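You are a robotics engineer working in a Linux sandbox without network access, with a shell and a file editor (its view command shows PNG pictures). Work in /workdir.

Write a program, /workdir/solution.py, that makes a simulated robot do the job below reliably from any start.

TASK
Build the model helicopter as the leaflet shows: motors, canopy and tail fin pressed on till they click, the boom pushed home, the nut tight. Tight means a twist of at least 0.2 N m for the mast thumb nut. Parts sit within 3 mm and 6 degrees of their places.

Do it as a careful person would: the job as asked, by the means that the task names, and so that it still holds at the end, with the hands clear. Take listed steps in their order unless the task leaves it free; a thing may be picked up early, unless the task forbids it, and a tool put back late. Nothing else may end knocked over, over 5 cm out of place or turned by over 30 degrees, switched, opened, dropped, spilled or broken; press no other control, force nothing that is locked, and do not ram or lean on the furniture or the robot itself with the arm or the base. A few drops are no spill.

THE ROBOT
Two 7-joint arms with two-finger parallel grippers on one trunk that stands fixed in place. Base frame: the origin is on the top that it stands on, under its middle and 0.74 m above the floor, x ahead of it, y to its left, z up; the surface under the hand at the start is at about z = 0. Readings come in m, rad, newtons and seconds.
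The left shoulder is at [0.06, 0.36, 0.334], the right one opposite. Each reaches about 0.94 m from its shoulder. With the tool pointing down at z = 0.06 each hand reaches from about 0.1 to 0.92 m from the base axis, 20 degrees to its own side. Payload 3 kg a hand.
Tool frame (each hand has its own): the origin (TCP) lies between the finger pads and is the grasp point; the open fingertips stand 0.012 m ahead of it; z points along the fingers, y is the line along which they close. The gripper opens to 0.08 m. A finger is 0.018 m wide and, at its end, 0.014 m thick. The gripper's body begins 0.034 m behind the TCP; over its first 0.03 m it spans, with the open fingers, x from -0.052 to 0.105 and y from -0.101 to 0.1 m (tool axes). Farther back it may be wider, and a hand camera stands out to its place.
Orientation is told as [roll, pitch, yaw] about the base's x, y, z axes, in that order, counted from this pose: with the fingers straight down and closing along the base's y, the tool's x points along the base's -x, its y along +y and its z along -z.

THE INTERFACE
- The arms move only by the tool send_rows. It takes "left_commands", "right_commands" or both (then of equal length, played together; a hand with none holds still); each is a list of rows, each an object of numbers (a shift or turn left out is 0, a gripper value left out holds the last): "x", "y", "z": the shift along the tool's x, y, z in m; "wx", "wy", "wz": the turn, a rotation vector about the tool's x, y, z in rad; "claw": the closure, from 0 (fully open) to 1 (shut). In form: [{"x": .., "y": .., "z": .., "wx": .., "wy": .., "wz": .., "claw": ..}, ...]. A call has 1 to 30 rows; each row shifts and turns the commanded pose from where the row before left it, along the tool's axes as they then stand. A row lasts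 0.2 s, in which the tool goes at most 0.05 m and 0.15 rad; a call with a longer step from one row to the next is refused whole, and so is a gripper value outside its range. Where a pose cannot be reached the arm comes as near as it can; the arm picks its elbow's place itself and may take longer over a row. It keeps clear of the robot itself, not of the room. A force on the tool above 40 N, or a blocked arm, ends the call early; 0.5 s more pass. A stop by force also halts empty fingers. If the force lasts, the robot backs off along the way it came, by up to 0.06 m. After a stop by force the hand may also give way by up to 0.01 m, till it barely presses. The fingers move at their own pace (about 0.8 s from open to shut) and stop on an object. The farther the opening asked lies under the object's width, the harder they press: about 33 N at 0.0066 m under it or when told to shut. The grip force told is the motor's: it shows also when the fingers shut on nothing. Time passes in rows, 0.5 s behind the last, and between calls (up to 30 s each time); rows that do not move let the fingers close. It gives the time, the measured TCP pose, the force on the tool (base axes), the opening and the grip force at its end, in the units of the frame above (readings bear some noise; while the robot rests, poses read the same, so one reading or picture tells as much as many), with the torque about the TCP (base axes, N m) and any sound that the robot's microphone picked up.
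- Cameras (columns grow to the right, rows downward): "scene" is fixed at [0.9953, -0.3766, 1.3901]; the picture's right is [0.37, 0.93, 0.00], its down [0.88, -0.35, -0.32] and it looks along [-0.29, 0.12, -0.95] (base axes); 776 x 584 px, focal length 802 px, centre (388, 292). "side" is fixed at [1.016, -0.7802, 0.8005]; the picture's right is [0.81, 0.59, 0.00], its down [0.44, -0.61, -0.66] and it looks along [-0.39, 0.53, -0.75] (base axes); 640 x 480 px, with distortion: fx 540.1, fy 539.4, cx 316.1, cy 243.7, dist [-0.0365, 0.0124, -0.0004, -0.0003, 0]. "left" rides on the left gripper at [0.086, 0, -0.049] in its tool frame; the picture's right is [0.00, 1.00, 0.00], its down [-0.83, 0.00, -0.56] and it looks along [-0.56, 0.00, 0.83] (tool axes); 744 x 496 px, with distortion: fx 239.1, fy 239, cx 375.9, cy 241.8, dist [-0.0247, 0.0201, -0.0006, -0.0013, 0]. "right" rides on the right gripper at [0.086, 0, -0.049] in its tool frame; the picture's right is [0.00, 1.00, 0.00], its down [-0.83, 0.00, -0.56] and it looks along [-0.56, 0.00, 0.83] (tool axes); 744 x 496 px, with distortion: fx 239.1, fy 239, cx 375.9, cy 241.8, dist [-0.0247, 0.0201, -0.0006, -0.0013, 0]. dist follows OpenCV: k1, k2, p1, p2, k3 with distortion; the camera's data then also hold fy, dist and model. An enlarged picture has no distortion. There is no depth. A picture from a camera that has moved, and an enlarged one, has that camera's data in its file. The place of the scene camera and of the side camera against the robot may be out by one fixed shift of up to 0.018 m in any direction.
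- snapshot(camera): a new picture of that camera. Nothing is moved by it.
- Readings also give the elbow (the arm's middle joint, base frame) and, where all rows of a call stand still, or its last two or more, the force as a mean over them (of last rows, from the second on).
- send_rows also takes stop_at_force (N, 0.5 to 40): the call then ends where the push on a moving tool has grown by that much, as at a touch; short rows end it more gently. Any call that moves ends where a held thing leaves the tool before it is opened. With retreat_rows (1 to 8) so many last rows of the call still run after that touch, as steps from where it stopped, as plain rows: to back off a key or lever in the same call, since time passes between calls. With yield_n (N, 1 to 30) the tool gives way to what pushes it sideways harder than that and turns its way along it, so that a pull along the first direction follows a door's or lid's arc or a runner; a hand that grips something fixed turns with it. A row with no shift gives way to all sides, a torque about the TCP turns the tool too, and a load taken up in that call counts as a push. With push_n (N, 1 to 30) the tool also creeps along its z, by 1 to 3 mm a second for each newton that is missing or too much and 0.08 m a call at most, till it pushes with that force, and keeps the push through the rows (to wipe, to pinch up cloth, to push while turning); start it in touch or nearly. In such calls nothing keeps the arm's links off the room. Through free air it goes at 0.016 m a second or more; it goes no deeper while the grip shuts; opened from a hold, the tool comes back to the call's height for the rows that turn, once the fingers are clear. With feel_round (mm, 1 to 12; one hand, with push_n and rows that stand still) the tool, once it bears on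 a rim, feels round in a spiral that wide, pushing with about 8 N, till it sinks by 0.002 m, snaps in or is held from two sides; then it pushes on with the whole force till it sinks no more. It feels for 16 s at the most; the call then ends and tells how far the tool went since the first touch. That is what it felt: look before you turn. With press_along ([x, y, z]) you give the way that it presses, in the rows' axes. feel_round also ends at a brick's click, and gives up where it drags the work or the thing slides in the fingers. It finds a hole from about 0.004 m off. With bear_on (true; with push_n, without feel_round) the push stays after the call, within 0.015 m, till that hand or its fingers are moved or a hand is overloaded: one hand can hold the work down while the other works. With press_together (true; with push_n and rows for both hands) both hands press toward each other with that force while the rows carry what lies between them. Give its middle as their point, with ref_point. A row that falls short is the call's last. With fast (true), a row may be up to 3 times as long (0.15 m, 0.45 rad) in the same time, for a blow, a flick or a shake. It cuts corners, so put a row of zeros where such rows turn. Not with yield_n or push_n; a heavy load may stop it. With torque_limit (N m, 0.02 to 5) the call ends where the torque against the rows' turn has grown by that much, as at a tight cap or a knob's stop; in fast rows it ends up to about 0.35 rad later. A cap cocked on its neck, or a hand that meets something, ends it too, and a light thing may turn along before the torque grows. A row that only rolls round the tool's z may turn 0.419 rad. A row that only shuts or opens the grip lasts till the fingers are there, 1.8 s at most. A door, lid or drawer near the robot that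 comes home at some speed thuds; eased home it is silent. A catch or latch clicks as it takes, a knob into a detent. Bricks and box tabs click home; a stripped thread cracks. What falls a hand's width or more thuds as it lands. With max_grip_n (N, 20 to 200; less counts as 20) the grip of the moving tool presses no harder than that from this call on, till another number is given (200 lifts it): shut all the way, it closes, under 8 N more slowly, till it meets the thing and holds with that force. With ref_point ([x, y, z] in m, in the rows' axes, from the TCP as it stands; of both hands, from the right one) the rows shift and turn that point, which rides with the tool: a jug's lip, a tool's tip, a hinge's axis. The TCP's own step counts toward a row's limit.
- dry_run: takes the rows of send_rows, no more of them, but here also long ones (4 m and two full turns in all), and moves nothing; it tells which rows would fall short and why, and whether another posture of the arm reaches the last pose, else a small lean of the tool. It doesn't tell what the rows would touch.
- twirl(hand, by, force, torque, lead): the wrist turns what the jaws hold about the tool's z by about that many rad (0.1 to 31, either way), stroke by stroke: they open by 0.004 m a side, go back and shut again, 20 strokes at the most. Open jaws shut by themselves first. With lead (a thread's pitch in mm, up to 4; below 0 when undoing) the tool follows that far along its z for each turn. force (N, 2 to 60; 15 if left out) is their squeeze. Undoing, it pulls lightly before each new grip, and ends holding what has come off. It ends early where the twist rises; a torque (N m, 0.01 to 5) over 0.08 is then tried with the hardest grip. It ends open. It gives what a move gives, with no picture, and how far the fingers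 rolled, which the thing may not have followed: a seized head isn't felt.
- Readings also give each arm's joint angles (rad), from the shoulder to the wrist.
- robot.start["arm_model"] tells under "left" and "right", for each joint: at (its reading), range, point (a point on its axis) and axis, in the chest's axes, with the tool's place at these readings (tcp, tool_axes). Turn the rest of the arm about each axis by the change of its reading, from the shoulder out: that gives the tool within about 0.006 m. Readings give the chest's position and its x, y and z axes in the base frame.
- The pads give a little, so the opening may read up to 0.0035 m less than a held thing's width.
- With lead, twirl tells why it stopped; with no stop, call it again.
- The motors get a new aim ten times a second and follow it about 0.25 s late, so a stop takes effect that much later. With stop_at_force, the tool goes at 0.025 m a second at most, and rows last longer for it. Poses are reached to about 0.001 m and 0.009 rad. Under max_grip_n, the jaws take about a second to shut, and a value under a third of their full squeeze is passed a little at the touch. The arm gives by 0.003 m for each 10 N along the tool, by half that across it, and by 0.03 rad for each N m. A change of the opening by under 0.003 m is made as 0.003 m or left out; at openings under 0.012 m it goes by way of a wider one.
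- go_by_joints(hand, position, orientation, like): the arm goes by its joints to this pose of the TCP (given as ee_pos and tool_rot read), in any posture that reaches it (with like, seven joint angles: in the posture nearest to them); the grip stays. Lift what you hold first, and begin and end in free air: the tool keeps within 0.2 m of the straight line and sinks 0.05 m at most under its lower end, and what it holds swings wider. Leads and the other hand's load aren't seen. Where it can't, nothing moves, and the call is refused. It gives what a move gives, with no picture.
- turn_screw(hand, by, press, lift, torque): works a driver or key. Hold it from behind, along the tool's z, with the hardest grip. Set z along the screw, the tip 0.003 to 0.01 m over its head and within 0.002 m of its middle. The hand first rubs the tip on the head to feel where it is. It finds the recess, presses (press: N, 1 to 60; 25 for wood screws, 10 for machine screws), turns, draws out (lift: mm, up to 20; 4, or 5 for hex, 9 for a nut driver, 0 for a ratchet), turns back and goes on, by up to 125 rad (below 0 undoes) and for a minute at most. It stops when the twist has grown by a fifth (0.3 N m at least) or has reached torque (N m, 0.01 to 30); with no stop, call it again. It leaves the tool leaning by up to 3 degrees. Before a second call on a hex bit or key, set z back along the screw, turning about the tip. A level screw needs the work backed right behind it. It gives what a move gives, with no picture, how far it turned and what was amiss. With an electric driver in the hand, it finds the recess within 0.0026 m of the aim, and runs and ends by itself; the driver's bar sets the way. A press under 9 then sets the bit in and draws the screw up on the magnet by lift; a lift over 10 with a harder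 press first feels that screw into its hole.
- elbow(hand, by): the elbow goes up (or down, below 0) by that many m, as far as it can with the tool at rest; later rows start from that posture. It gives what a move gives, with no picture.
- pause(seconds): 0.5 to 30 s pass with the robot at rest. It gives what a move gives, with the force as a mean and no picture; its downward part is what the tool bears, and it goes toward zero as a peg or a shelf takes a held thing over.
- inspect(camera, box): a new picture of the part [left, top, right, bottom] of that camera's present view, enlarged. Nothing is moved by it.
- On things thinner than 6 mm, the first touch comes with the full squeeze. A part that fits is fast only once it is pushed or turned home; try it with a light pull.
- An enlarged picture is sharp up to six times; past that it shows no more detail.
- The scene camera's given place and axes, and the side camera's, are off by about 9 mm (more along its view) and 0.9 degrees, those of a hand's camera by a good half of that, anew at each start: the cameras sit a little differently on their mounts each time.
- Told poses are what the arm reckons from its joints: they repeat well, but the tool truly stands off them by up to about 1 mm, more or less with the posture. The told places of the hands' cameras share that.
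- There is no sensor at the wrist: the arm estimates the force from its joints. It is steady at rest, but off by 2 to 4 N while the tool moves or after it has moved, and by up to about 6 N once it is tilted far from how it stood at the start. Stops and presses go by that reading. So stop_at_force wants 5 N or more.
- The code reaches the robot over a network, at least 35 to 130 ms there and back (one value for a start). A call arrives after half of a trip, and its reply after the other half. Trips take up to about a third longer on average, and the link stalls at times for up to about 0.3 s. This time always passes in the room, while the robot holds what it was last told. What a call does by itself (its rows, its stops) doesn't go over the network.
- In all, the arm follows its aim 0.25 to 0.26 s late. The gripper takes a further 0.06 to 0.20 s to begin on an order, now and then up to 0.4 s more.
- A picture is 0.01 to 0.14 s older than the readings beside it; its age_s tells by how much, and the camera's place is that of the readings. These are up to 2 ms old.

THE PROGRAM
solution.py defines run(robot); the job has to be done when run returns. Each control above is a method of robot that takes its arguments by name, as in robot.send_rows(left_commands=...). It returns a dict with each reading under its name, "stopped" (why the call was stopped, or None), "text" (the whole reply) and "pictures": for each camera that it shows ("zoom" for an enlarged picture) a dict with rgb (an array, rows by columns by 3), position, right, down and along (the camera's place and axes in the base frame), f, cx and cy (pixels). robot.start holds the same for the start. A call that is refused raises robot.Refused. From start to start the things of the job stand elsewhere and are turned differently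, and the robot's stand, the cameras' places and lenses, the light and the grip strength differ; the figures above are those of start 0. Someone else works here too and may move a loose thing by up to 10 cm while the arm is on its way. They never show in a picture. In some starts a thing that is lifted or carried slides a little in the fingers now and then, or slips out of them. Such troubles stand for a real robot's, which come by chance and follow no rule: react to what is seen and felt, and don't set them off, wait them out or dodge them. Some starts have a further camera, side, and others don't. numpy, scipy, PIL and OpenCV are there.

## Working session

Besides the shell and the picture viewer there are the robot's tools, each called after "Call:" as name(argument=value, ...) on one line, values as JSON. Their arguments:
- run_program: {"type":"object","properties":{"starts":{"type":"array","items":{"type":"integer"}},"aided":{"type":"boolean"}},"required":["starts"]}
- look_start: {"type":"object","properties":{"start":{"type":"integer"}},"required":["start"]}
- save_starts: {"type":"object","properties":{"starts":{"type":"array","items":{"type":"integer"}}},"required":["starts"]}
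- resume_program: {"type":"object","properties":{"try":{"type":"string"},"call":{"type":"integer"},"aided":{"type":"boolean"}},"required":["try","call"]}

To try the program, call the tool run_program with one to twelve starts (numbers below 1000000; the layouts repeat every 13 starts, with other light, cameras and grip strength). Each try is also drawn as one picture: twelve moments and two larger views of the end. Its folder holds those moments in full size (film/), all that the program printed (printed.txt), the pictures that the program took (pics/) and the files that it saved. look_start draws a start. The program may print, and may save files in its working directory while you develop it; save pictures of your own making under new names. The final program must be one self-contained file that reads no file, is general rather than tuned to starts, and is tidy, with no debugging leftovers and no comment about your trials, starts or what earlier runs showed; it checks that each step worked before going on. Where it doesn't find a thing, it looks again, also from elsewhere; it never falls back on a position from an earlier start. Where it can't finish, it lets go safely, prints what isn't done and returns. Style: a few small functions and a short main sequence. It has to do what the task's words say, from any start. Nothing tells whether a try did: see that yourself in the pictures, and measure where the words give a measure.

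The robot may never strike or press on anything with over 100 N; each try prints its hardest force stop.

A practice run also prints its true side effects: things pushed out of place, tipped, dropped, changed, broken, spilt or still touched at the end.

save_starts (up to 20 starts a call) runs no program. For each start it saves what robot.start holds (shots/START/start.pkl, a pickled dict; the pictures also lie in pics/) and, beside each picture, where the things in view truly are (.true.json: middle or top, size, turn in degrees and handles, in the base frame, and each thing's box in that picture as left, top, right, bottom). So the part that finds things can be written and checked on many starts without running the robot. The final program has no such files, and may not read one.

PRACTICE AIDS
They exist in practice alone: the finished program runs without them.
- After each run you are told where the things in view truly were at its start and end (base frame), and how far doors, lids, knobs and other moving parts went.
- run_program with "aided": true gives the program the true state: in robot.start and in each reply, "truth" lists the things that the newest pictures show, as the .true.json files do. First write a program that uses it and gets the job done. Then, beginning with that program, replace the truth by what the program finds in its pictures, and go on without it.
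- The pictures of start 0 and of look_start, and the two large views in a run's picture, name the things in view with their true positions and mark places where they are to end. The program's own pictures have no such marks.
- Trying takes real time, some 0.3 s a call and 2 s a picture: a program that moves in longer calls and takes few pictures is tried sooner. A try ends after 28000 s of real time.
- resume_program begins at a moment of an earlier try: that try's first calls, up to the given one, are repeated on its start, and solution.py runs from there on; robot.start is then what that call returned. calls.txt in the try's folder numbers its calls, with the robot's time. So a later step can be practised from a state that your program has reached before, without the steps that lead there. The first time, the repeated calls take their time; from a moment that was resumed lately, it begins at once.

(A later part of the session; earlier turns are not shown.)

```bash
cd /workdir; cat dev/dbg.py; echo ------; cat dev/z1.py; echo ------; cat dev/s11.py; echo -----; cat dev/t1.py; echo ----; cat dev/t2.py; echo ---; cat dev/y3.py; cat dev/l.sh
```

```text
# ======== dev only
import pickle, time, traceback
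np.set_printoptions(suppress=True, precision=2, linewidth=170)
def p6(T): return np.r_[T[:3, 3], turn_of(T)]
def draw(items, out, cols=4, sc=.6):
    ims = []
    for tag, pic, shape, pose in items:
        im = cv2.resize(pic.rgb.clip(0, 255).astype(np.uint8), None, fx=sc * 744 / pic.size[0], fy=sc * 744 / pic.size[0], interpolation=cv2.INTER_AREA)
        for u in pic.edges(shape, pose)[1] * sc * 744 / pic.size[0] - 0.5:
            cv2.circle(im, (int(u[0] * 16), int(u[1] * 16)), 9, (255, 0, 255), -1, cv2.LINE_AA, 4)
        cv2.putText(im, tag, (3, 14), 0, .5, (255, 255, 0), 1); ims.append(im)
    h = max(i.shape[0] for i in ims); w = max(i.shape[1] for i in ims)
    W = np.zeros((h * ((len(ims) + cols - 1) // cols), w * cols, 3), np.uint8)
    for k, i in enumerate(ims): W[(k // cols) * h:(k // cols) * h + i.shape[0], (k % cols) * w:(k % cols) * w + i.shape[1]] = i
    cv2.imwrite(out, W[..., ::-1])
LOG, NOW = [], dict(tag='', calls=0, step='', clock=0)
NAMES = {'chassis': 'helicopter chassis', 'battery': 'flight battery', 'canopy': 'helicopter canopy', 'white gear': 'white main gear', 'grey gear': 'grey main gear',
         'sleeve': 'mast sleeve', 'boom': 'tail boom', 'fin': 'tail fin', 'nut': 'mast thumb nut'}
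LINES, JOINTS, T0, LIMIT = [], [], time.time(), 7200
def say(*a):
    LINES.append(' '.join(map(str, ('%4d %4.0fs' % (NOW['calls'], NOW['clock']), *a))))
    if a[0] == 'TROUBLE' or str(a[0]).startswith('END'): print(LINES[-1][:110])
    if NOW.get('live'): open('log.txt', 'a').write(LINES[-1] + '\n')
    else: print(LINES[-1])
class Spy:
    def __init__(s, robot): s._r = robot; s.start = robot.start; s.Refused = robot.Refused
    def __getattr__(s, name):
        def call(**k):
            if time.time() - T0 > LIMIT: raise RuntimeError('watchdog')
            r = getattr(s._r, name)(**k); NOW['calls'] += 1; NOW['clock'] = r.get('clock', NOW['clock'])
            if 'truth' in r and r['truth']: NOW.setdefault('truth', {}).update({t['name']: t for t in r['truth']})
            side = k.get('hand') or ('left' if 'left_commands' in k else 'right')
            if name == 'send_rows': JOINTS.append((NOW['calls'], side, r[side + '_ee_pos'], r[side + '_tool_rot'], r[side + '_joint angles'], r[side + '_elbow'], 'leant' in r['text']))
            extra = [l.replace('the force on the tool changed by as much as was asked', 'force').split('; the commanded')[0][:130] for l in r['text'].split('\n') if l.startswith(('heard', 'stopped', 'fingers', 'the right', 'the left'))]
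            if NOW.get('all') and name == 'send_rows': say('      .', side, np.array(r[side + '_ee_pos']) * 1000, r[side + '_ft_force'])
            if name == 'dry_run':
                if 'every row is in reach' not in r['text']: say('   dry', side, r['text'][:150].replace('\n', ' '))
            elif extra or 'push_n' in k or 'torque_limit' in k:
                say('   ', name, side, {a: b for a, b in k.items() if a in ('push_n', 'stop_at_force', 'feel_round', 'torque_limit')}, np.array(r.get(side + '_ee_pos', 0)) * 1000, 'F', r.get(side + '_ft_force'), 'open', r.get(side + '_opening'), extra)
            return r
        return call
def hook(owner, name, after=None, before=None):
    old = getattr(owner, name) if owner else globals()[name]
    def new(*a, **k):
        if before: before(*a, **k)
        out = old(*a, **k)
        if after: after(out, *a, **k)
        return out
    setattr(owner, name, new) if owner else globals().__setitem__(name, new)
def _m(out, views, expected, spans, doubt, step=2.0):
    import sys
    names = [f.name for f in traceback.extract_stack()[:-2] if f.name not in ('new', 'measure')]
    names = ['', ''] + names; tag = names[-1].replace('locate_', '') + ':' + names[-2] + ' ' + NOW['step']
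    say('  fit', len(LOG), tag, 'sh %.2f' % out[1], 'd', p6(inv(expected) @ out[0]), 'at', out[0][:3, 3])
    p, s = views[-1]
    e = dict(rgb=cv2.imencode('.jpg', p.rgb.clip(0, 255).astype(np.uint8), [cv2.IMWRITE_JPEG_QUALITY, 97, cv2.IMWRITE_JPEG_SAMPLING_FACTOR, cv2.IMWRITE_JPEG_SAMPLING_FACTOR_444])[1], f=p.f, cx=p.centre[0], cy=p.centre[1])
    f32 = lambda bs: [np.float32(b) for b in bs]
    rec = (f'{len(LOG)} {tag} {out[1]:.2f}', e, p.pose, getattr(p, 'tool', None), [(f32(b.bodies), T) for b, T in p.blockers], f32(s.bodies), s.radius, out[0], expected, spans, doubt)
    LOG.append(0)
    if NOW.get('live'): pickle.dump(rec, open('log.pkl', 'ab'))
hook(None, 'match', _m)
def _t(name):
    t = NOW.get('truth', {}).get(NAMES.get(name, name))
    return t and (t['centre'], t['yaw'], t['tilt'], t['foot_top_z'])
def _step(bench, step):
    NOW['step'] = step.name; say('=====', step.name, 'real %.0f' % (time.time() - T0))
    pickle.dump((NOW['calls'], state_of(bench)), open(f'state_{NOW["calls"]}.pkl', 'wb'))
def state_of(b): return dict(loose=dict(b.loose), lost=dict(b.lost), fitted=dict(b.fitted), home=set(b.home), board=b.board, pegs=b.pegs, arms=[dict(mount=a.mount, correction=a.correction, aim=a.aim, shoulder=a.shoulder, lens={k: v for k, v in a.lens.items() if k in ('f', 'cx', 'cy')}) for a in b.arms])
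hook(None, 'fit', before=_step, after=lambda o, b, s: _t(s.name) and say('  TRUTH', _t(s.name), _t('chassis')))
hook(None, 'find', lambda o, v, p, *a: say('  find', [n for n in PARTS if PARTS[n] is p], '%.2f' % o[1], o[0] is not None and np.r_[o[0][:3, 3], yaw_of(o[0]), o[0][2, 2]]))
def _g(arm, pose, grip): return f'{arm.side} head {arm.heading(pose @ grip):.0f} lean {np.degrees(np.arccos(np.clip(-(pose @ grip)[2, 2], -1, 1))):.0f}'
hook(Bench, 'plan', lambda o, b, s: say('  plan', o and (_g(o[0], b.loose[s.name], o[1]), _g(o[0], b.loose['chassis'] @ o[2], o[1]))))
hook(Bench, 'best_grip', lambda o, b, s, *a: say('  grip', s.name, _g(o[0], b.poses()[s.name], o[1])))
hook(Bench, 'viewpoint', lambda o, b, arm, hover, *a: say('  view', apply(level(yaw=-heading_of(hover)), o[:3, 3] - hover[:3, 3])))
hook(Bench, 'free_spot', lambda o, *a: say('  spot', o[:3, 3], yaw_of(o)))
hook(None, 'slide_on', lambda o, b, arm, s, way, seated: say('  GAP %.1f' % o, 'lateral', (arm.pose - seated)[:3, 3], 'F', arm.reply[arm.side + '_ft_force']))
hook(None, 'grasp', lambda o, b, arm, n, g, **k: say('  held', n, '%.1f of %.1f' % (arm.opening, width_of(n, g)), arm.reply[arm.side + '_gripper_force']))
def _f(a): return a.side, a.pose[:3, 3], 'F', a.force - a.unloaded, 'aim', (a.aim - a.pose)[:3, 3]
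hook(Arm, 'bear', lambda o, a, way, f, *r: say('  bear', f, *_f(a), a.clicked), lambda a, *r: say('  pre ', *_f(a)))
hook(Arm, 'relax', lambda o, a: say('  relaxed', *_f(a)), lambda a: say('  relax', *_f(a)))
hook(Arm, 'twist', lambda o, a, t: say('  twist', o, _t('nut')))
def _tilt(T): return np.degrees(np.arccos(np.clip(T[2, 2], -1, 1)))
hook(None, 'find_fallen', lambda o, v, p, *a: say('  fallen %.2f' % o[1], apply(o[0], (p.corners.min(0) + p.corners.max(0)) / 2), 'tilt %.0f' % _tilt(o[0])))
def _sought(o, b, n, views):
    p = PARTS[n]; say('  SOUGHT', n, apply(b.loose[n], (p.corners.min(0) + p.corners.max(0)) / 2), 'tilt %.1f' % _tilt(b.loose[n]), 'low %.1f' % p.lowest(b.loose[n]), 'TRUTH', _t(n))
def _keep(b, n, views):
    if NOW.get('live'): pickle.dump(dict(name=n, state=state_of(b), truth=dict(NOW.get('truth', {})), views=[(cv2.imencode('.png', v.rgb.clip(0, 255).astype(np.uint8))[1], v.f, v.centre, v.pose, np.packbits(v.unclaimed)) for v in views]), open(f'seek_{NOW["calls"]}.pkl', 'wb'))
hook(Bench, 'seek', _sought, _keep)
_init = Trouble.__init__
Trouble.__init__ = lambda s, *a: (say('TROUBLE', *a), _init(s, *a))[1]
def resumed(robot, path):
    """A bench from a saved state, with the arms where they are now."""
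    st = pickle.load(open('/workdir/runs/' + path + '.pkl', 'rb'))[1]
    reply = robot.pause(seconds=0.5); b = Bench.__new__(Bench)
    b.lost = {}; b.__dict__.update({k: v for k, v in st.items() if k != 'arms'}, refused=robot.Refused, arms=[])
    for side, a in zip(('left', 'right'), st['arms']):
        arm = Arm.__new__(Arm); arm.__dict__.update(a, robot=robot, side=side, reply=reply, least_heading=-75 if side == 'left' else 25, clicked=False, part=None, held=None, source=None, taken=None, width=None, steadies=None)
        arm.lens = dict(a['lens'], rgb=np.zeros((496, 744, 1), bool)); arm.parking = grip_pose((430, arm.shoulder[1] * 1.35 - 110, 340), 180, 0)
        arm.aim, arm.unloaded = arm.pose, arm.force; b.arms.append(arm)
    b.arms[1].other, b.arms[0].other = b.arms
    return b
_run = run
def run(robot):
    import resource
    t = time.time(); NOW['live'] = True
    try: _run(Spy(robot))
    finally: say('END real %.0f s cpu %.0f s mem %d' % (time.time() - t, time.process_time(), resource.getrusage(0).ru_maxrss // 1000)); pickle.dump(JOINTS, open('joints.pkl', 'wb'))
------

import os
K = int(os.getcwd().split('start')[-1].split('_')[0].split('/')[0]) if 'start' in os.getcwd() else 0
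def _run(robot):
    global press
    rng = np.random.default_rng(K); S = {s.name: s for s in STEPS}; fin = S['fin']
    b = Bench(robot)
    for arm in b.arms: arm.calibrate()
    for n in ('battery', 'canopy', 'boom'): persist(b, S[n])
    home = b.loose['fin'][:3, 3].copy(); real = press
    for k in range(4):
        kind = (k + K) % 4 if k else K % 4
        if 'fin' in b.fitted: b.loose['fin'] = b.poses()['fin']; del b.fitted['fin']; b.home.discard('fin')
        glance(b, 'fin')
        arm, grip = b.best_grip(fin, b.arms[:1]); say('TRIAL', k, ['side+', 'side-', 'edge', 'blade'][kind])
        if kind == 3:
            approach(b, arm, 'fin', level(9, 0, 24) @ grip, 20); arm.open_to(0)
            arm.part, arm.width, arm.source = 'fin', arm.opening, b.loose.pop('fin'); arm.taken = arm.held = inv(grip)
            arm.move(level(z=12) @ arm.aim, step=10)
        else:
            take(b, arm, 'fin', grip)
            place = home * (1, 1, 0) + (rng.uniform(0, 50), rng.uniform(-30, 50), 20)
            yaw = yaw_of(arm.pose @ arm.held) + rng.uniform(-10, 120) * (1 if arm.heading(arm.pose) < 120 else -1)
            pose = level(*place, yaw) @ frame(turn=[(24, 0, 0), (-24, 0, 0), (0, 20, 0)][kind])
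            b.travel(arm, level(z=40) @ pose @ inv(arm.held)); arm.move(level(z=-4) @ pose @ inv(arm.held), step=10)
            arm.part = None; arm.open_to(50); arm.move(level(z=60) @ arm.aim); b.lost['fin'] = pose
        press = real if k == 3 else lambda b, s: b.home.add('fin')
        try:
            free_hands(b, fin); b.survey(0); persist(b, fin); say('END-TRIAL ok', k, kind, _t('fin'), _t('chassis'))
        except Trouble as e:
            say('END-TRIAL failed', k, kind, e); break
    withdraw(b, fin)
------
# offline: survey of the saved seek views (chassis re-finding and the lost part)
import sys,pickle,glob,time,numpy as np,cv2
sys.path.insert(0,'/workdir/dev'); from core import *
np.set_printoptions(suppress=True,precision=1,linewidth=200)
def views_of(S):
    out=[]
    for png,f,c,pose,un in S['views']:
        v=TopView.__new__(TopView); Picture.__init__(v,dict(rgb=cv2.imdecode(png,1).astype(np.float32),f=f,cx=c[0],cy=c[1]),pose)
        v.balance(apply(S['state']['board'],grid((150,400,0),10))); out.append(v)
    return out
rng=np.random.default_rng(0)
for f in sorted(glob.glob('/workdir/runs/02[6-9]*/seek_*.pkl'))[int(sys.argv[1])::int(sys.argv[2])]:
    S=pickle.load(open(f,'rb')); st=S['state']
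    if not st['fitted']: continue
    b=Bench.__new__(Bench); b.__dict__.update({k:v for k,v in st.items() if k!='arms'}); views=views_of(S)
    true=b.loose['chassis'] @ level(yaw=180*(yaw_of(b.loose['chassis'])<0))
    model=Part(BLACK,360,PARTS['chassis'].painted,b.model()[1:]); out=[]; t=time.time()
    for d,w in ((0,0),(30,4),(95,9)):
        a=rng.uniform(0,6.3); start=frame((d*np.cos(a),d*np.sin(a),0))@true@level(yaw=w*rng.choice((-1,1)))
        pose,sc=search([(v,model) for v in views],start,(110,110,0,0,0,50),5)
        pose,m=find(views,model,apply(b.board,grid((165,420,0),3.5)),pose)
        out.append('%.2f %.2f e%.0f w%.0f'%(sc,m,norm((pose-true)[:2,3]),yaw_of(inv(true)@pose)))
    print(f[14:],len(b.fitted),out,'%.0fs'%((time.time()-t)/3),flush=True)
-----
import sys,re,glob,ast,numpy as np
for run in sorted(glob.glob('/workdir/runs/%s_*'%sys.argv[1])):
    step=None; out=[]
    for l in open(run+'/log.txt'):
        m=re.search(r'===== (.*) real',l)
        if m: step=m.group(1)
        if '  TRUTH' in l and 'SOUGHT' not in l and step in('boom','fin'):
            a,b=[ast.literal_eval(x) for x in re.findall(r'\(\[.*?\]\)',l)]
            d=(np.array(a[0])-b[0])*1000
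            out.append('%s d(%.0f %.0f) yaw %.0f/%.0f'%(step,d[0],d[1],a[1],b[1]))
        m=re.search(r'fit \d+ (seen_in_place:<genexpr>|load:insert) (boom|fin) sh (\S+) d \[(.*?)\]',l)
        if m: v=m.group(4).split(); out.append('[%s %s x%.1f w%.1f]'%(m.group(1)[:4],m.group(2),float(v[0]),float(v[5])))
        m=re.search(r'fit \d+ part:(glance|approach) fin sh (\S+) d \[(.*?)\]',l)
        if m: v=m.group(3).split(); out.append('[%s w%.1f]'%(m.group(1)[:4],float(v[5])))
    print(run[-3:],' '.join(out))
----
import sys,re,glob,ast,numpy as np,collections
for run in sorted(glob.glob('/workdir/runs/%s_*'%sys.argv[1])):
    step=None; out=[]; gaps=collections.Counter()
    for l in open(run+'/log.txt'):
        m=re.search(r'===== (.*) real',l)
        if m: step=m.group(1)
        if '  TRUTH' in l and 'SOUGHT' not in l and step in('black rotor','yellow rotor','balance bar','battery','canopy','swash plate','fin'):
            a,b=[ast.literal_eval(x) for x in re.findall(r'\(\[.*?\]\)',l)]
            out.append('%s %+.0f'%(step[:3],(a[1]-b[1]+45)%90-45))
        if ' GAP ' in l: gaps[step]+=1
        if 'feel_round' in l: gaps['feel '+step]+=1
        m=re.search(r'load:insert (.*rotor|balance bar) sh (\S+) d \[(.*?)\]',l)
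        if m: v=m.group(3).split(); out.append('(%.0f)'%(float(v[5])))
    print(run[-3:],' '.join(out),{k:v for k,v in gaps.items() if v>1 or 'feel' in k})
---

import os
K = int(os.getcwd().split('start')[-1].split('_')[0].split('/')[0]) if 'start' in os.getcwd() else 0
PLANS = [['red motor', 'white gear', 'boom', 'sleeve', 'nut'], ['blue motor', 'canopy', 'swash plate', 'yellow rotor', 'fin'], ['red motor', 'blue motor', 'battery', 'grey gear', 'black rotor', 'sleeve', 'balance bar']]
DROPS, RNG = list(PLANS[K % 3]) if 100 <= K < 200 else [], np.random.default_rng(K)
hook(Bench, 'travel', lambda *a: NOW.update(carry=False), lambda b, arm, goal: NOW.update(carry=arm.part in DROPS))
_send = Arm.send
def _drop(arm, rows, **o):
    if NOW.get('carry') and arm.part in DROPS:
        k = min(int(RNG.integers(2, 9)), len(rows) // 2); rows = rows[:k + 3]; rows[k]['claw'] = 1 - (arm.opening + 7) / 80
        DROPS.remove(arm.part); NOW['carry'] = False; say('DROP', arm.part, k)
    return _send(arm, rows, **o)
Arm.send = _drop
_persist = persist
def persist(b, step):
    try: _persist(b, step)
    except Trouble:
        if not (100 <= K < 200 and step.name in ('red motor', 'blue motor', 'battery')): raise
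        free_hands(b, step); b.lost.pop(step.name, None); b.loose.pop(step.name, None); PARTS.pop(step.name) if step.name not in b.fitted else 0; say('SKIP')
#!/bin/bash
# usage: l.sh run from to : compact log
awk -v a=${2:-0} -v b=${3:-99999} '$1>=a && $1<=b' /workdir/runs/$1/log.txt | grep -v "  find\|  view\|  pre " | sed 's/  */ /g; s/\[ /[/g; s/-0\. /0 /g; s/ 0\. / 0 /g; s/stopped in row/row/; s/send_rows //; s/ (right hand)//; s/ (left hand)//' | cut -c1-${4:-170}
```

```bash
cd /workdir; grep -n "TROUBLE\|TRIAL\|SOUGHT\|fallen" runs/029_start50[1-5]/log.txt | cut -c1-230
```

```text
runs/029_start501/log.txt:94: 229  292s TRIAL 0 side-
runs/029_start501/log.txt:108: 272  336s   fallen 0.69 [595.01  84.2   13.17] tilt 100
runs/029_start501/log.txt:109: 272  336s   SOUGHT fin [594.63  84.42  13.68] tilt 98.3 low 7.7 TRUTH ([0.596, 0.085, 0.014], -122.0, 90, [0.004, 0.024])
runs/029_start501/log.txt:130: 340  451s TROUBLE the fingers missed the fin
runs/029_start501/log.txt:145: 358  472s TROUBLE the fin is not where it was
runs/029_start501/log.txt:157: 387  498s   fallen 0.62 [525.33 -69.92  58.7 ] tilt 90
runs/029_start501/log.txt:158: 387  498s   SOUGHT fin [525.27 -69.51  58.61] tilt 89.2 low 51.9 TRUTH ([0.526, -0.069, 0.058], 2.0, 90, [0.05, 0.067])
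runs/029_start501/log.txt:162: 389  520s TROUBLE no hand can get at the fin
runs/029_start501/log.txt:174: 417  547s   fallen 0.60 [525.16 -69.49  58.61] tilt 97
runs/029_start501/log.txt:175: 417  547s   SOUGHT fin [525.34 -69.62  58.61] tilt 92.5 low 51.7 TRUTH ([0.526, -0.069, 0.058], 2.0, 90, [0.05, 0.067])
runs/029_start501/log.txt:179: 419  571s TROUBLE no hand can get at the fin
runs/029_start501/log.txt:191: 447  598s   fallen 0.62 [525.32 -69.41  58.42] tilt 91
runs/029_start501/log.txt:192: 447  598s   SOUGHT fin [525.2  -69.56  58.64] tilt 90.3 low 51.8 TRUTH ([0.526, -0.069, 0.058], 2.0, 90, [0.05, 0.067])
runs/029_start501/log.txt:196: 449  620s TROUBLE no hand can get at the fin
runs/029_start501/log.txt:208: 477  648s   fallen 0.62 [525.58 -69.54  58.5 ] tilt 92
runs/029_start501/log.txt:209: 477  648s   SOUGHT fin [525.21 -69.45  58.48] tilt 91.1 low 51.8 TRUTH ([0.526, -0.069, 0.058], 2.0, 90, [0.05, 0.067])
runs/029_start501/log.txt:213: 479  669s TROUBLE no hand can get at the fin
runs/029_start501/log.txt:225: 507  696s   fallen 0.60 [525.18 -69.67  58.8 ] tilt 90
runs/029_start501/log.txt:226: 507  696s   SOUGHT fin [525.14 -69.59  58.73] tilt 89.3 low 51.4 TRUTH ([0.526, -0.069, 0.058], 2.0, 90, [0.05, 0.067])
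runs/029_start501/log.txt:230: 509  720s TROUBLE no hand can get at the fin
runs/029_start501/log.txt:242: 537  747s   fallen 0.61 [525.21 -69.58  57.83] tilt 93
runs/029_start501/log.txt:243: 537  747s   SOUGHT fin [525.27 -69.5   58.28] tilt 90.6 low 51.9 TRUTH ([0.526, -0.069, 0.058], 2.0, 90, [0.05, 0.067])
runs/029_start501/log.txt:247: 539  770s TROUBLE no hand can get at the fin
runs/029_start501/log.txt:248: 539  770s TROUBLE no hand can get at the fin
runs/029_start501/log.txt:249: 539  770s END-TRIAL failed 0 1 no hand can get at the fin
runs/029_start502/log.txt:88: 217  263s TRIAL 0 edge
runs/029_start502/log.txt:102: 260  301s   fallen 0.67 [621.08 273.79  16.52] tilt 105
runs/029_start502/log.txt:103: 260  301s   SOUGHT fin [620.69 273.63  14.35] tilt 90.0 low 9.0 TRUTH ([0.621, 0.273, 0.014], 114.0, 91, [0.004, 0.025])
runs/029_start502/log.txt:140: 364  442s END-TRIAL ok 0 2 ([0.573, 0.215, 0.075], 92.0, 1, [0.054, 0.096]) ([0.572, -0.037, 0.104], 90.0, 0, [0.009, 0.198])
runs/029_start502/log.txt:143: 367  444s TRIAL 1 blade
runs/029_start502/log.txt:159: 411  482s   fallen 0.65 [579.84 307.63  29.02] tilt 1
runs/029_start502/log.txt:160: 411  482s   SOUGHT fin [579.33 307.55  30.  ] tilt 0.0 low 9.0 TRUTH ([0.579, 0.307, 0.03], 138.0, 0, [0.009, 0.051])
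runs/029_start502/log.txt:181: 465  563s END-TRIAL ok 1 3 ([0.574, 0.214, 0.075], 91.0, 1, [0.054, 0.096]) ([0.572, -0.039, 0.104], 89.0, 0, [0.009, 0.198])
runs/029_start502/log.txt:184: 468  565s TRIAL 2 side+
runs/029_start502/log.txt:198: 508  600s   fallen 0.56 [669.96 326.53  23.37] tilt 50
runs/029_start502/log.txt:199: 508  600s   SOUGHT fin [670.12 327.35  22.63] tilt 50.2 low 0.0 TRUTH ([0.674, 0.329, 0.014], 8.0, 90, [0.004, 0.024])
runs/029_start502/log.txt:205: 517  632s TROUBLE the left arm did not get where it should (stopped in row 8 (left hand): the force on the tool changed by as much as was asked; the commanded pose now lies on the row's line, as far 
runs/029_start502/log.txt:220: 536  655s TROUBLE the fin is not where it was
runs/029_start502/log.txt:232: 564  671s   fallen 0.62 [679.25 330.03  17.14] tilt 91
runs/029_start502/log.txt:233: 564  671s   SOUGHT fin [680.4  330.45  14.35] tilt 90.0 low 9.0 TRUTH ([0.681, 0.329, 0.014], 16.0, 90, [0.004, 0.024])
runs/029_start502/log.txt:276: 674  829s END-TRIAL ok 2 0 ([0.582, 0.216, 0.075], 90.0, 1, [0.054, 0.096]) ([0.577, -0.037, 0.104], 89.0, 0, [0.009, 0.198])
runs/029_start502/log.txt:279: 677  831s TRIAL 3 side-
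runs/029_start502/log.txt:293: 719  867s   fallen 0.69 [644.7  340.62  16.06] tilt 82
runs/029_start502/log.txt:294: 719  867s   SOUGHT fin [644.46 340.88  14.35] tilt 90.0 low 9.0 TRUTH ([0.646, 0.34, 0.014], -100.0, 90, [0.004, 0.024])
runs/029_start502/log.txt:298: 722  891s TROUBLE no hand can get at the fin
runs/029_start502/log.txt:314: 741  914s TROUBLE no hand can get at the fin
runs/029_start502/log.txt:326: 769  931s   fallen 0.70 [644.46 340.96  16.86] tilt 81
runs/029_start502/log.txt:327: 769  931s   SOUGHT fin [644.53 341.22  14.35] tilt 90.0 low 9.0 TRUTH ([0.646, 0.34, 0.014], -100.0, 90, [0.004, 0.024])
runs/029_start502/log.txt:331: 772  959s TROUBLE no hand can get at the fin
runs/029_start502/log.txt:343: 800  975s   fallen 0.69 [644.24 340.51  16.37] tilt 83
runs/029_start502/log.txt:344: 800  975s   SOUGHT fin [644.24 340.97  14.35] tilt 90.0 low 9.0 TRUTH ([0.646, 0.34, 0.014], -100.0, 90, [0.004, 0.024])
runs/029_start502/log.txt:348: 803 1000s TROUBLE no hand can get at the fin
runs/029_start502/log.txt:360: 831 1016s   fallen 0.69 [644.15 340.59  16.74] tilt 83
runs/029_start502/log.txt:361: 831 1016s   SOUGHT fin [644.31 341.1   14.35] tilt 90.0 low 9.0 TRUTH ([0.646, 0.34, 0.014], -100.0, 90, [0.004, 0.024])
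runs/029_start502/log.txt:365: 834 1042s TROUBLE no hand can get at the fin
runs/029_start502/log.txt:377: 862 1059s   fallen 0.71 [644.47 340.82  15.69] tilt 86
runs/029_start502/log.txt:378: 862 1059s   SOUGHT fin [644.38 341.08  14.35] tilt 90.0 low 9.0 TRUTH ([0.646, 0.34, 0.014], -100.0, 90, [0.004, 0.024])
runs/029_start502/log.txt:382: 865 1084s TROUBLE no hand can get at the fin
runs/029_start502/log.txt:394: 893 1100s   fallen 0.70 [644.21 340.44  16.64] tilt 83
runs/029_start502/log.txt:395: 893 1100s   SOUGHT fin [644.27 340.94  14.35] tilt 90.0 low 9.0 TRUTH ([0.646, 0.34, 0.014], -100.0, 90, [0.004, 0.024])
runs/029_start502/log.txt:399: 896 1126s TROUBLE no hand can get at the fin
runs/029_start502/log.txt:411: 924 1142s   fallen 0.70 [645.74 340.49  15.76] tilt 100
runs/029_start502/log.txt:412: 924 1142s   SOUGHT fin [644.78 341.1   14.35] tilt 90.0 low 9.0 TRUTH ([0.646, 0.34, 0.014], -100.0, 90, [0.004, 0.024])
runs/029_start502/log.txt:416: 927 1168s TROUBLE no hand can get at the fin
runs/029_start502/log.txt:417: 927 1168s TROUBLE no hand can get at the fin
runs/029_start502/log.txt:418: 927 1168s END-TRIAL failed 3 1 no hand can get at the fin
runs/029_start503/log.txt:27:  43   72s TROUBLE the battery slipped in the fingers
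runs/029_start503/log.txt:42:  72   92s   fallen 0.94 [ 507.85 -424.86   19.4 ] tilt 1
runs/029_start503/log.txt:43:  72   92s   SOUGHT battery [ 507.98 -424.97   19.03] tilt 0.0 low 9.0 TRUTH ([0.509, -0.425, 0.019], 49.0, 0, [0.009, 0.029])
runs/029_start503/log.txt:109: 255  325s TRIAL 0 blade
runs/029_start503/log.txt:125: 299  366s   fallen 0.69 [522.26  81.79  29.24] tilt 1
runs/029_start503/log.txt:126: 299  366s   SOUGHT fin [522.07  81.98  30.  ] tilt 0.0 low 9.0 TRUTH ([0.522, 0.082, 0.03], 133.0, 0, [0.009, 0.051])
runs/029_start503/log.txt:147: 349  451s END-TRIAL ok 0 3 ([0.515, -0.004, 0.075], 91.0, 1, [0.054, 0.096]) ([0.513, -0.257, 0.104], 90.0, 0, [0.009, 0.198])
runs/029_start503/log.txt:150: 355  460s TRIAL 1 side+
runs/029_start503/log.txt:164: 397  498s   fallen 0.73 [572.47  53.47  16.59] tilt 97
runs/029_start503/log.txt:165: 397  498s   SOUGHT fin [571.69  53.62  14.35] tilt 90.0 low 9.0 TRUTH ([0.572, 0.053, 0.014], 72.0, 90, [0.004, 0.024])
runs/029_start503/log.txt:171: 409  531s TROUBLE the left arm did not get where it should (out of reach)
runs/029_start503/log.txt:189: 438  566s TROUBLE the left arm did not get where it should (out of reach)
runs/029_start503/log.txt:201: 466  586s   fallen 0.73 [572.92  53.03  14.5 ] tilt 98
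runs/029_start503/log.txt:202: 466  586s   SOUGHT fin [571.47  53.86  14.35] tilt 90.0 low 9.0 TRUTH ([0.572, 0.053, 0.014], 72.0, 90, [0.004, 0.024])
runs/029_start503/log.txt:208: 478  620s TROUBLE the left arm did not get where it should (out of reach)
runs/029_start503/log.txt:220: 506  642s   fallen 0.73 [572.41  53.74  15.  ] tilt 98
runs/029_start503/log.txt:221: 506  642s   SOUGHT fin [571.62  53.79  14.35] tilt 90.0 low 9.0 TRUTH ([0.572, 0.053, 0.014], 72.0, 90, [0.004, 0.024])
runs/029_start503/log.txt:227: 518  677s TROUBLE the left arm did not get where it should (out of reach)
runs/029_start503/log.txt:239: 546  699s   fallen 0.72 [571.99  53.92  16.64] tilt 100
runs/029_start503/log.txt:240: 546  699s   SOUGHT fin [571.54  53.84  14.35] tilt 90.0 low 9.0 TRUTH ([0.572, 0.053, 0.014], 72.0, 90, [0.004, 0.024])
runs/029_start503/log.txt:246: 558  734s TROUBLE the left arm did not get where it should (out of reach)
runs/029_start503/log.txt:258: 586  755s   fallen 0.73 [572.23  53.74  15.46] tilt 99
runs/029_start503/log.txt:259: 586  755s   SOUGHT fin [571.66  54.    14.35] tilt 90.0 low 9.0 TRUTH ([0.572, 0.053, 0.014], 72.0, 90, [0.004, 0.024])
runs/029_start503/log.txt:265: 598  791s TROUBLE the left arm did not get where it should (out of reach)
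runs/029_start503/log.txt:277: 627  812s   fallen 0.73 [572.92  53.5   14.58] tilt 97
runs/029_start503/log.txt:278: 627  812s   SOUGHT fin [571.79  53.93  14.35] tilt 90.0 low 9.0 TRUTH ([0.572, 0.053, 0.014], 73.0, 90, [0.004, 0.024])
runs/029_start503/log.txt:284: 639  847s TROUBLE the left arm did not get where it should (out of reach)
runs/029_start503/log.txt:296: 667  866s   fallen 0.72 [572.98  52.97  14.36] tilt 98
runs/029_start503/log.txt:297: 667  866s   SOUGHT fin [572.05  53.68  14.35] tilt 90.0 low 9.0 TRUTH ([0.572, 0.053, 0.014], 73.0, 90, [0.004, 0.024])
runs/029_start503/log.txt:303: 679  901s TROUBLE the left arm did not get where it should (out of reach)
runs/029_start503/log.txt:304: 679  901s TROUBLE the left arm did not get where it should (out of reach)
runs/029_start503/log.txt:305: 679  901s END-TRIAL failed 1 0 the left arm did not get where it should (out of reach)
runs/029_start504/log.txt:90: 204  278s TRIAL 0 side+
runs/029_start504/log.txt:104: 246  322s   fallen 0.72 [546.77  40.14  16.  ] tilt 100
runs/029_start504/log.txt:105: 246  322s   SOUGHT fin [546.16  39.99  14.35] tilt 90.0 low 9.0 TRUTH ([0.547, 0.04, 0.014], 51.0, 90, [0.004, 0.024])
runs/029_start504/log.txt:109: 249  349s TROUBLE no hand can get at the fin
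runs/029_start504/log.txt:125: 268  372s TROUBLE no hand can get at the fin
runs/029_start504/log.txt:137: 296  395s   fallen 0.71 [546.41  40.29  16.3 ] tilt 104
runs/029_start504/log.txt:138: 296  395s   SOUGHT fin [545.95  40.43  14.35] tilt 90.0 low 9.0 TRUTH ([0.547, 0.04, 0.014], 51.0, 90, [0.004, 0.024])
runs/029_start504/log.txt:142: 299  423s TROUBLE no hand can get at the fin
runs/029_start504/log.txt:154: 327  446s   fallen 0.72 [546.51  39.9   15.29] tilt 94
runs/029_start504/log.txt:155: 327  446s   SOUGHT fin [546.22  40.01  14.35] tilt 90.0 low 9.0 TRUTH ([0.547, 0.04, 0.014], 51.0, 90, [0.004, 0.024])
runs/029_start504/log.txt:159: 330  470s TROUBLE no hand can get at the fin
runs/029_start504/log.txt:171: 358  492s   fallen 0.72 [546.55  39.93  16.34] tilt 99
runs/029_start504/log.txt:172: 358  492s   SOUGHT fin [546.07  39.93  14.35] tilt 90.0 low 9.0 TRUTH ([0.547, 0.04, 0.014], 51.0, 90, [0.004, 0.024])
runs/029_start504/log.txt:176: 362  519s TROUBLE no hand can get at the fin
runs/029_start504/log.txt:188: 390  543s   fallen 0.74 [546.26  39.61  15.17] tilt 96
runs/029_start504/log.txt:189: 390  543s   SOUGHT fin [546.26  40.09  14.55] tilt 95.5 low 8.2 TRUTH ([0.547, 0.04, 0.014], 51.0, 90, [0.004, 0.024])
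runs/029_start504/log.txt:193: 393  568s TROUBLE no hand can get at the fin
runs/029_start504/log.txt:205: 422  590s   fallen 0.75 [546.33  39.74  14.62] tilt 98
runs/029_start504/log.txt:206: 422  590s   SOUGHT fin [546.05  39.97  14.35] tilt 90.0 low 9.0 TRUTH ([0.547, 0.04, 0.014], 51.0, 90, [0.004, 0.024])
runs/029_start504/log.txt:210: 426  614s TROUBLE no hand can get at the fin
runs/029_start504/log.txt:222: 454  632s   fallen 0.72 [546.43  40.66  18.  ] tilt 96
runs/029_start504/log.txt:223: 454  632s   SOUGHT fin [546.11  40.21  14.35] tilt 90.0 low 9.0 TRUTH ([0.547, 0.04, 0.014], 51.0, 90, [0.004, 0.024])
runs/029_start504/log.txt:227: 457  659s TROUBLE no hand can get at the fin
runs/029_start504/log.txt:228: 457  659s TROUBLE no hand can get at the fin
runs/029_start504/log.txt:229: 457  659s END-TRIAL failed 0 0 no hand can get at the fin
runs/029_start505/log.txt:26:  40   66s TROUBLE the battery slipped in the fingers
runs/029_start505/log.txt:41:  69   89s   fallen 0.91 [ 444.16 -428.75   21.17] tilt 1
runs/029_start505/log.txt:42:  69   89s   SOUGHT battery [ 443.99 -429.     19.03] tilt 0.0 low 9.0 TRUTH ([0.446, -0.429, 0.019], 95.0, 0, [0.009, 0.029])
runs/029_start505/log.txt:114: 254  329s TRIAL 0 side-
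runs/029_start505/log.txt:128: 294  370s   fallen 0.67 [637.16  96.96  10.97] tilt 97
runs/029_start505/log.txt:129: 294  370s   SOUGHT fin [636.49  97.18  14.35] tilt 90.0 low 9.0 TRUTH ([0.637, 0.098, 0.014], -171.0, 90, [0.004, 0.024])
runs/029_start505/log.txt:166: 393  531s END-TRIAL ok 0 1 ([0.526, -0.027, 0.075], 91.0, 1, [0.054, 0.096]) ([0.521, -0.279, 0.104], 89.0, 0, [0.009, 0.198])
runs/029_start505/log.txt:169: 398  539s TRIAL 1 edge
runs/029_start505/log.txt:183: 438  575s   fallen 0.66 [618.03  86.12  15.81] tilt 79
runs/029_start505/log.txt:184: 438  575s   SOUGHT fin [618.13  86.13  15.99] tilt 73.3 low 9.0 TRUTH ([0.619, 0.086, 0.016], 147.0, 73, [-0.003, 0.035])
runs/029_start505/log.txt:221: 542  738s END-TRIAL ok 1 2 ([0.527, -0.026, 0.075], 89.0, 1, [0.054, 0.096]) ([0.518, -0.279, 0.104], 89.0, 0, [0.009, 0.198])
runs/029_start505/log.txt:224: 547  746s TRIAL 2 blade
runs/029_start505/log.txt:240: 594  792s   fallen 0.64 [532.67  60.98  28.49] tilt 2
runs/029_start505/log.txt:241: 594  792s   SOUGHT fin [532.23  61.16  30.  ] tilt 0.0 low 9.0 TRUTH ([0.533, 0.061, 0.03], 136.0, 0, [0.009, 0.051])
runs/029_start505/log.txt:262: 651  881s END-TRIAL ok 2 3 ([0.525, -0.026, 0.075], 89.0, 1, [0.054, 0.096]) ([0.517, -0.279, 0.104], 89.0, 0, [0.009, 0.198])
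runs/029_start505/log.txt:265: 656  889s TRIAL 3 side+
runs/029_start505/log.txt:279: 702  935s   fallen 0.68 [571.94  52.67  14.72] tilt 100
runs/029_start505/log.txt:280: 702  935s   SOUGHT fin [571.1   53.64  14.35] tilt 90.0 low 9.0 TRUTH ([0.572, 0.053, 0.014], 59.0, 90, [0.004, 0.024])
runs/029_start505/log.txt:284: 705  959s TROUBLE no hand can get at the fin
runs/029_start505/log.txt:355: 876 1191s END-TRIAL ok 3 0 ([0.52, -0.026, 0.074], 89.0, 1, [0.052, 0.095]) ([0.515, -0.279, 0.104], 89.0, 0, [0.009, 0.198])
```

```bash
cd /workdir; grep -n "stop\|above 40\|hardest" runs/029_start505/log.txt | cut -c1-250 | tail -20; ls runs/02[6-9]*/seek_*.pkl | wc -l; cat dev/s10.py
```

```text
25:  40   66s     send_rows right {} [ 443.2 -428.8   59.5] F [1.3, -0.3, -2.1] open 0.0198 ['stopped in row 4 (right hand): the held thing left the tool']
58: 107  152s     send_rows right {'stop_at_force': 9} [ 525.7 -340.8   68.9] F [-1.3, 0.1, -0.1] open 0.0232 ['stopped in row 7 (right hand): force']
59: 108  156s     send_rows right {'push_n': 11, 'feel_round': 2.5} [ 523.2 -342.1   62.9] F [-1.3, 0.6, 0.7] open 0.0232 ['the right tool went since the first touch: [-0.0027, -0.0012, -0.0061]', 'stopped in row 10 (right hand): it sank and bears ag
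228: 564  769s     send_rows left {'stop_at_force': 7} [529.9  64.1  47.9] F [-1.1, -0.8, 1.6] open 0.0034 ['stopped in row 14 (left hand): force']
304: 738 1004s     send_rows left {} [525.   90.7  28.1] F [-0.5, -0.1, 0.2] open 0.0149 ['stopped in row 1 (left hand): the force on the tool passed its limit at 40 N (the readings are from after the stop)']
334: 828 1123s     send_rows left {'stop_at_force': 9} [524.6 -31.8  71.1] F [-1.0, 0.0, -1.0] open 0.013 ['stopped in row 9 (left hand): force']
84
import sys,pickle,glob,json,time,numpy as np,cv2
sys.path.insert(0,'/workdir/dev'); from core import *
np.set_printoptions(suppress=True,precision=2,linewidth=200)
def load(run):
    st=sorted((pickle.load(open(f,'rb')) for f in glob.glob(run+'/state_*.pkl')),key=lambda s:s[0])[0][1]
    files=sorted(glob.glob(run+'/pics/*_zoom.json'))[6:14]; views=[]
    for arm,y in ((0,160),(1,-380)):
        tiles=[]
        for f in files[4*arm:4*arm+4]:
            j=json.load(open(f)); j['rgb']=cv2.imread(f[:-4]+'png')[...,::-1]
            tiles.append(Picture(j,camera_pose(j)@st['arms'][arm]['correction']))
        v=TopView(tiles,(310,y-380),(500,760)); v.balance(apply(st['board'],grid((150,400,0),10))); views.append(v)
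    return st,views
if __name__=='__main__':
  runs=sorted(glob.glob('/workdir/runs/02[6-9]_*')+glob.glob('/workdir/runs/03*_*'))
  if sys.argv[1]=='tones':
    T={}
    for run in runs:
        st,views=load(run)
        for n,p in PARTS.items():
            pts=apply(st['loose'][n],p.paint); v=views[int(pts[:,1].mean()<-110)]
            t=v.at(v.tones,pts); like=v.at(v.likeness(p),pts)
            T.setdefault(n,[]).append(np.r_[np.median(t[like>0.02],0),like.mean()])
    for n,t in T.items(): print(n,PARTS[n].colour,'med',np.median(t,0),'lo',np.min(t,0),'hi',np.max(t,0))
  else:
    for run in runs[int(sys.argv[2])::int(sys.argv[3])]:
        st,views=load(run); t=time.time(); out=[]
        places=apply(st['board'],grid((165,420,0),3.5))
        for n,p in PARTS.items():
            pose,m=find(views,p,places)
            e=norm((pose-st['loose'][n])[:2,3]) if pose is not None else 999
            out.append('%s%.2f'%(n[:3],m)+('!%.0f'%e if e>4 else ''))
            for v in views: v.claim(p,st['loose'][n])
        print(run[-3:],'%.0fs'%(time.time()-t),' '.join(out))
```

```bash
cd /workdir; dev/l.sh 029_start505 700 760 220; sed -n '725,742p' runs/029_start505/calls.txt | cut -c1-220
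```

```text
 702 935s fallen 0.68 [571.94 52.67 14.72] tilt 100
 702 935s SOUGHT fin [571.1 53.64 14.35] tilt 90.0 low 9.0 TRUTH ([0.572, 0.053, 0.014], 59.0, 90, [0.004, 0.024])
 702 935s ===== fin real 2168
 705 959s fit 75 part:glance fin sh 0.62 d [0.93 -0.2 -0.06 0 0 -0.22] at [586.8 37.45 15.96]
 705 959s plan None
 705 959s TROUBLE no hand can get at the fin
 721 972s ===== fin real 2205
 724 982s fit 76 part:glance fin sh 0.62 d [2.25 1.68 -0.08 -6.95 6.57 3.84] at [588.76 38.64 12.97]
 724 982s plan None
 725 982s grip fin left head 152 lean 20
 728 986s fit 77 part:approach fin sh 0.79 d [-1.13 -0.45 2.74 -1.26 1.66 -1.88] at [582.79 40.82 26.79]
 733 992s held fin 12.7 of 14.0 28.8
 735 994s spot [528.21 95.36 16.02] 148.77353828017175
 738 1004s left {} [525. 90.7 28.1] F [-0.5, -0.1, 0.2] open 0.0149 ['row 1: the force on the tool passed its limit at 40 N (the readings are from after the stop)']
 741 1008s fit 78 part:glance fin sh 0.63 d [0.51 -0.73 0.01 0 0 -1.04] at [528.73 94.63 16.03]
 742 1008s plan ('left head 238 lean 28', 'left head 251 lean 63')
 745 1013s fit 79 part:approach fin sh 0.63 d [-0.72 -1.67 -0.01 0 0 -0.52] at [522.93 84.93 24.51]
 751 1020s held fin 15.2 of 16.5 29.3
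 754 1025s grip canopy right head 87 lean 42
 757 1031s fit 80 model:approach fin sh 0.83 d [3.81 0.05 0.39 0 0 1.15] at [514.79 -342.13 63.55]
725 983.2 s dry_run
726 985.2 s send_rows
727 986.4 s send_rows
728 986.5 s inspect
729 987.4 s send_rows
730 989.6 s send_rows
731 990.4 s send_rows
732 991.2 s send_rows
733 992.4 s send_rows
734 993.9 s send_rows
735 995.3 s dry_run
736 998.8 s send_rows
737 1002.8 s send_rows
738 1004.1 s send_rows
739 1005.5 s send_rows
740 1008.3 s send_rows
741 1008.4 s inspect
742 1009.1 s dry_run
```

```bash
cd /workdir; ls runs/028_start300 | head -40; ls runs/028_start300/film | head -30; ls runs/028_start300/pics | wc -l; du -sh runs; df -h /workdir | tail -1
```

```text
calls.txt
film
film.png
joints.pkl
log.pkl
log.txt
pics
printed.txt
solution.py
state_108.pkl
state_166.pkl
state_207.pkl
state_236.pkl
state_260.pkl
state_27.pkl
state_286.pkl
state_366.pkl
state_440.pkl
state_470.pkl
state_497.pkl
state_522.pkl
state_546.pkl
state_71.pkl
00_0s.png
01_64s.png
02_85s.png
03_126s.png
04_179s.png
05_224s.png
06_315s.png
07_393s.png
08_546s.png
09_750s.png
10_893s.png
11_1016s.png
240
5.4G	runs
/dev/vda        252G  6.9G   75G   9% /
```

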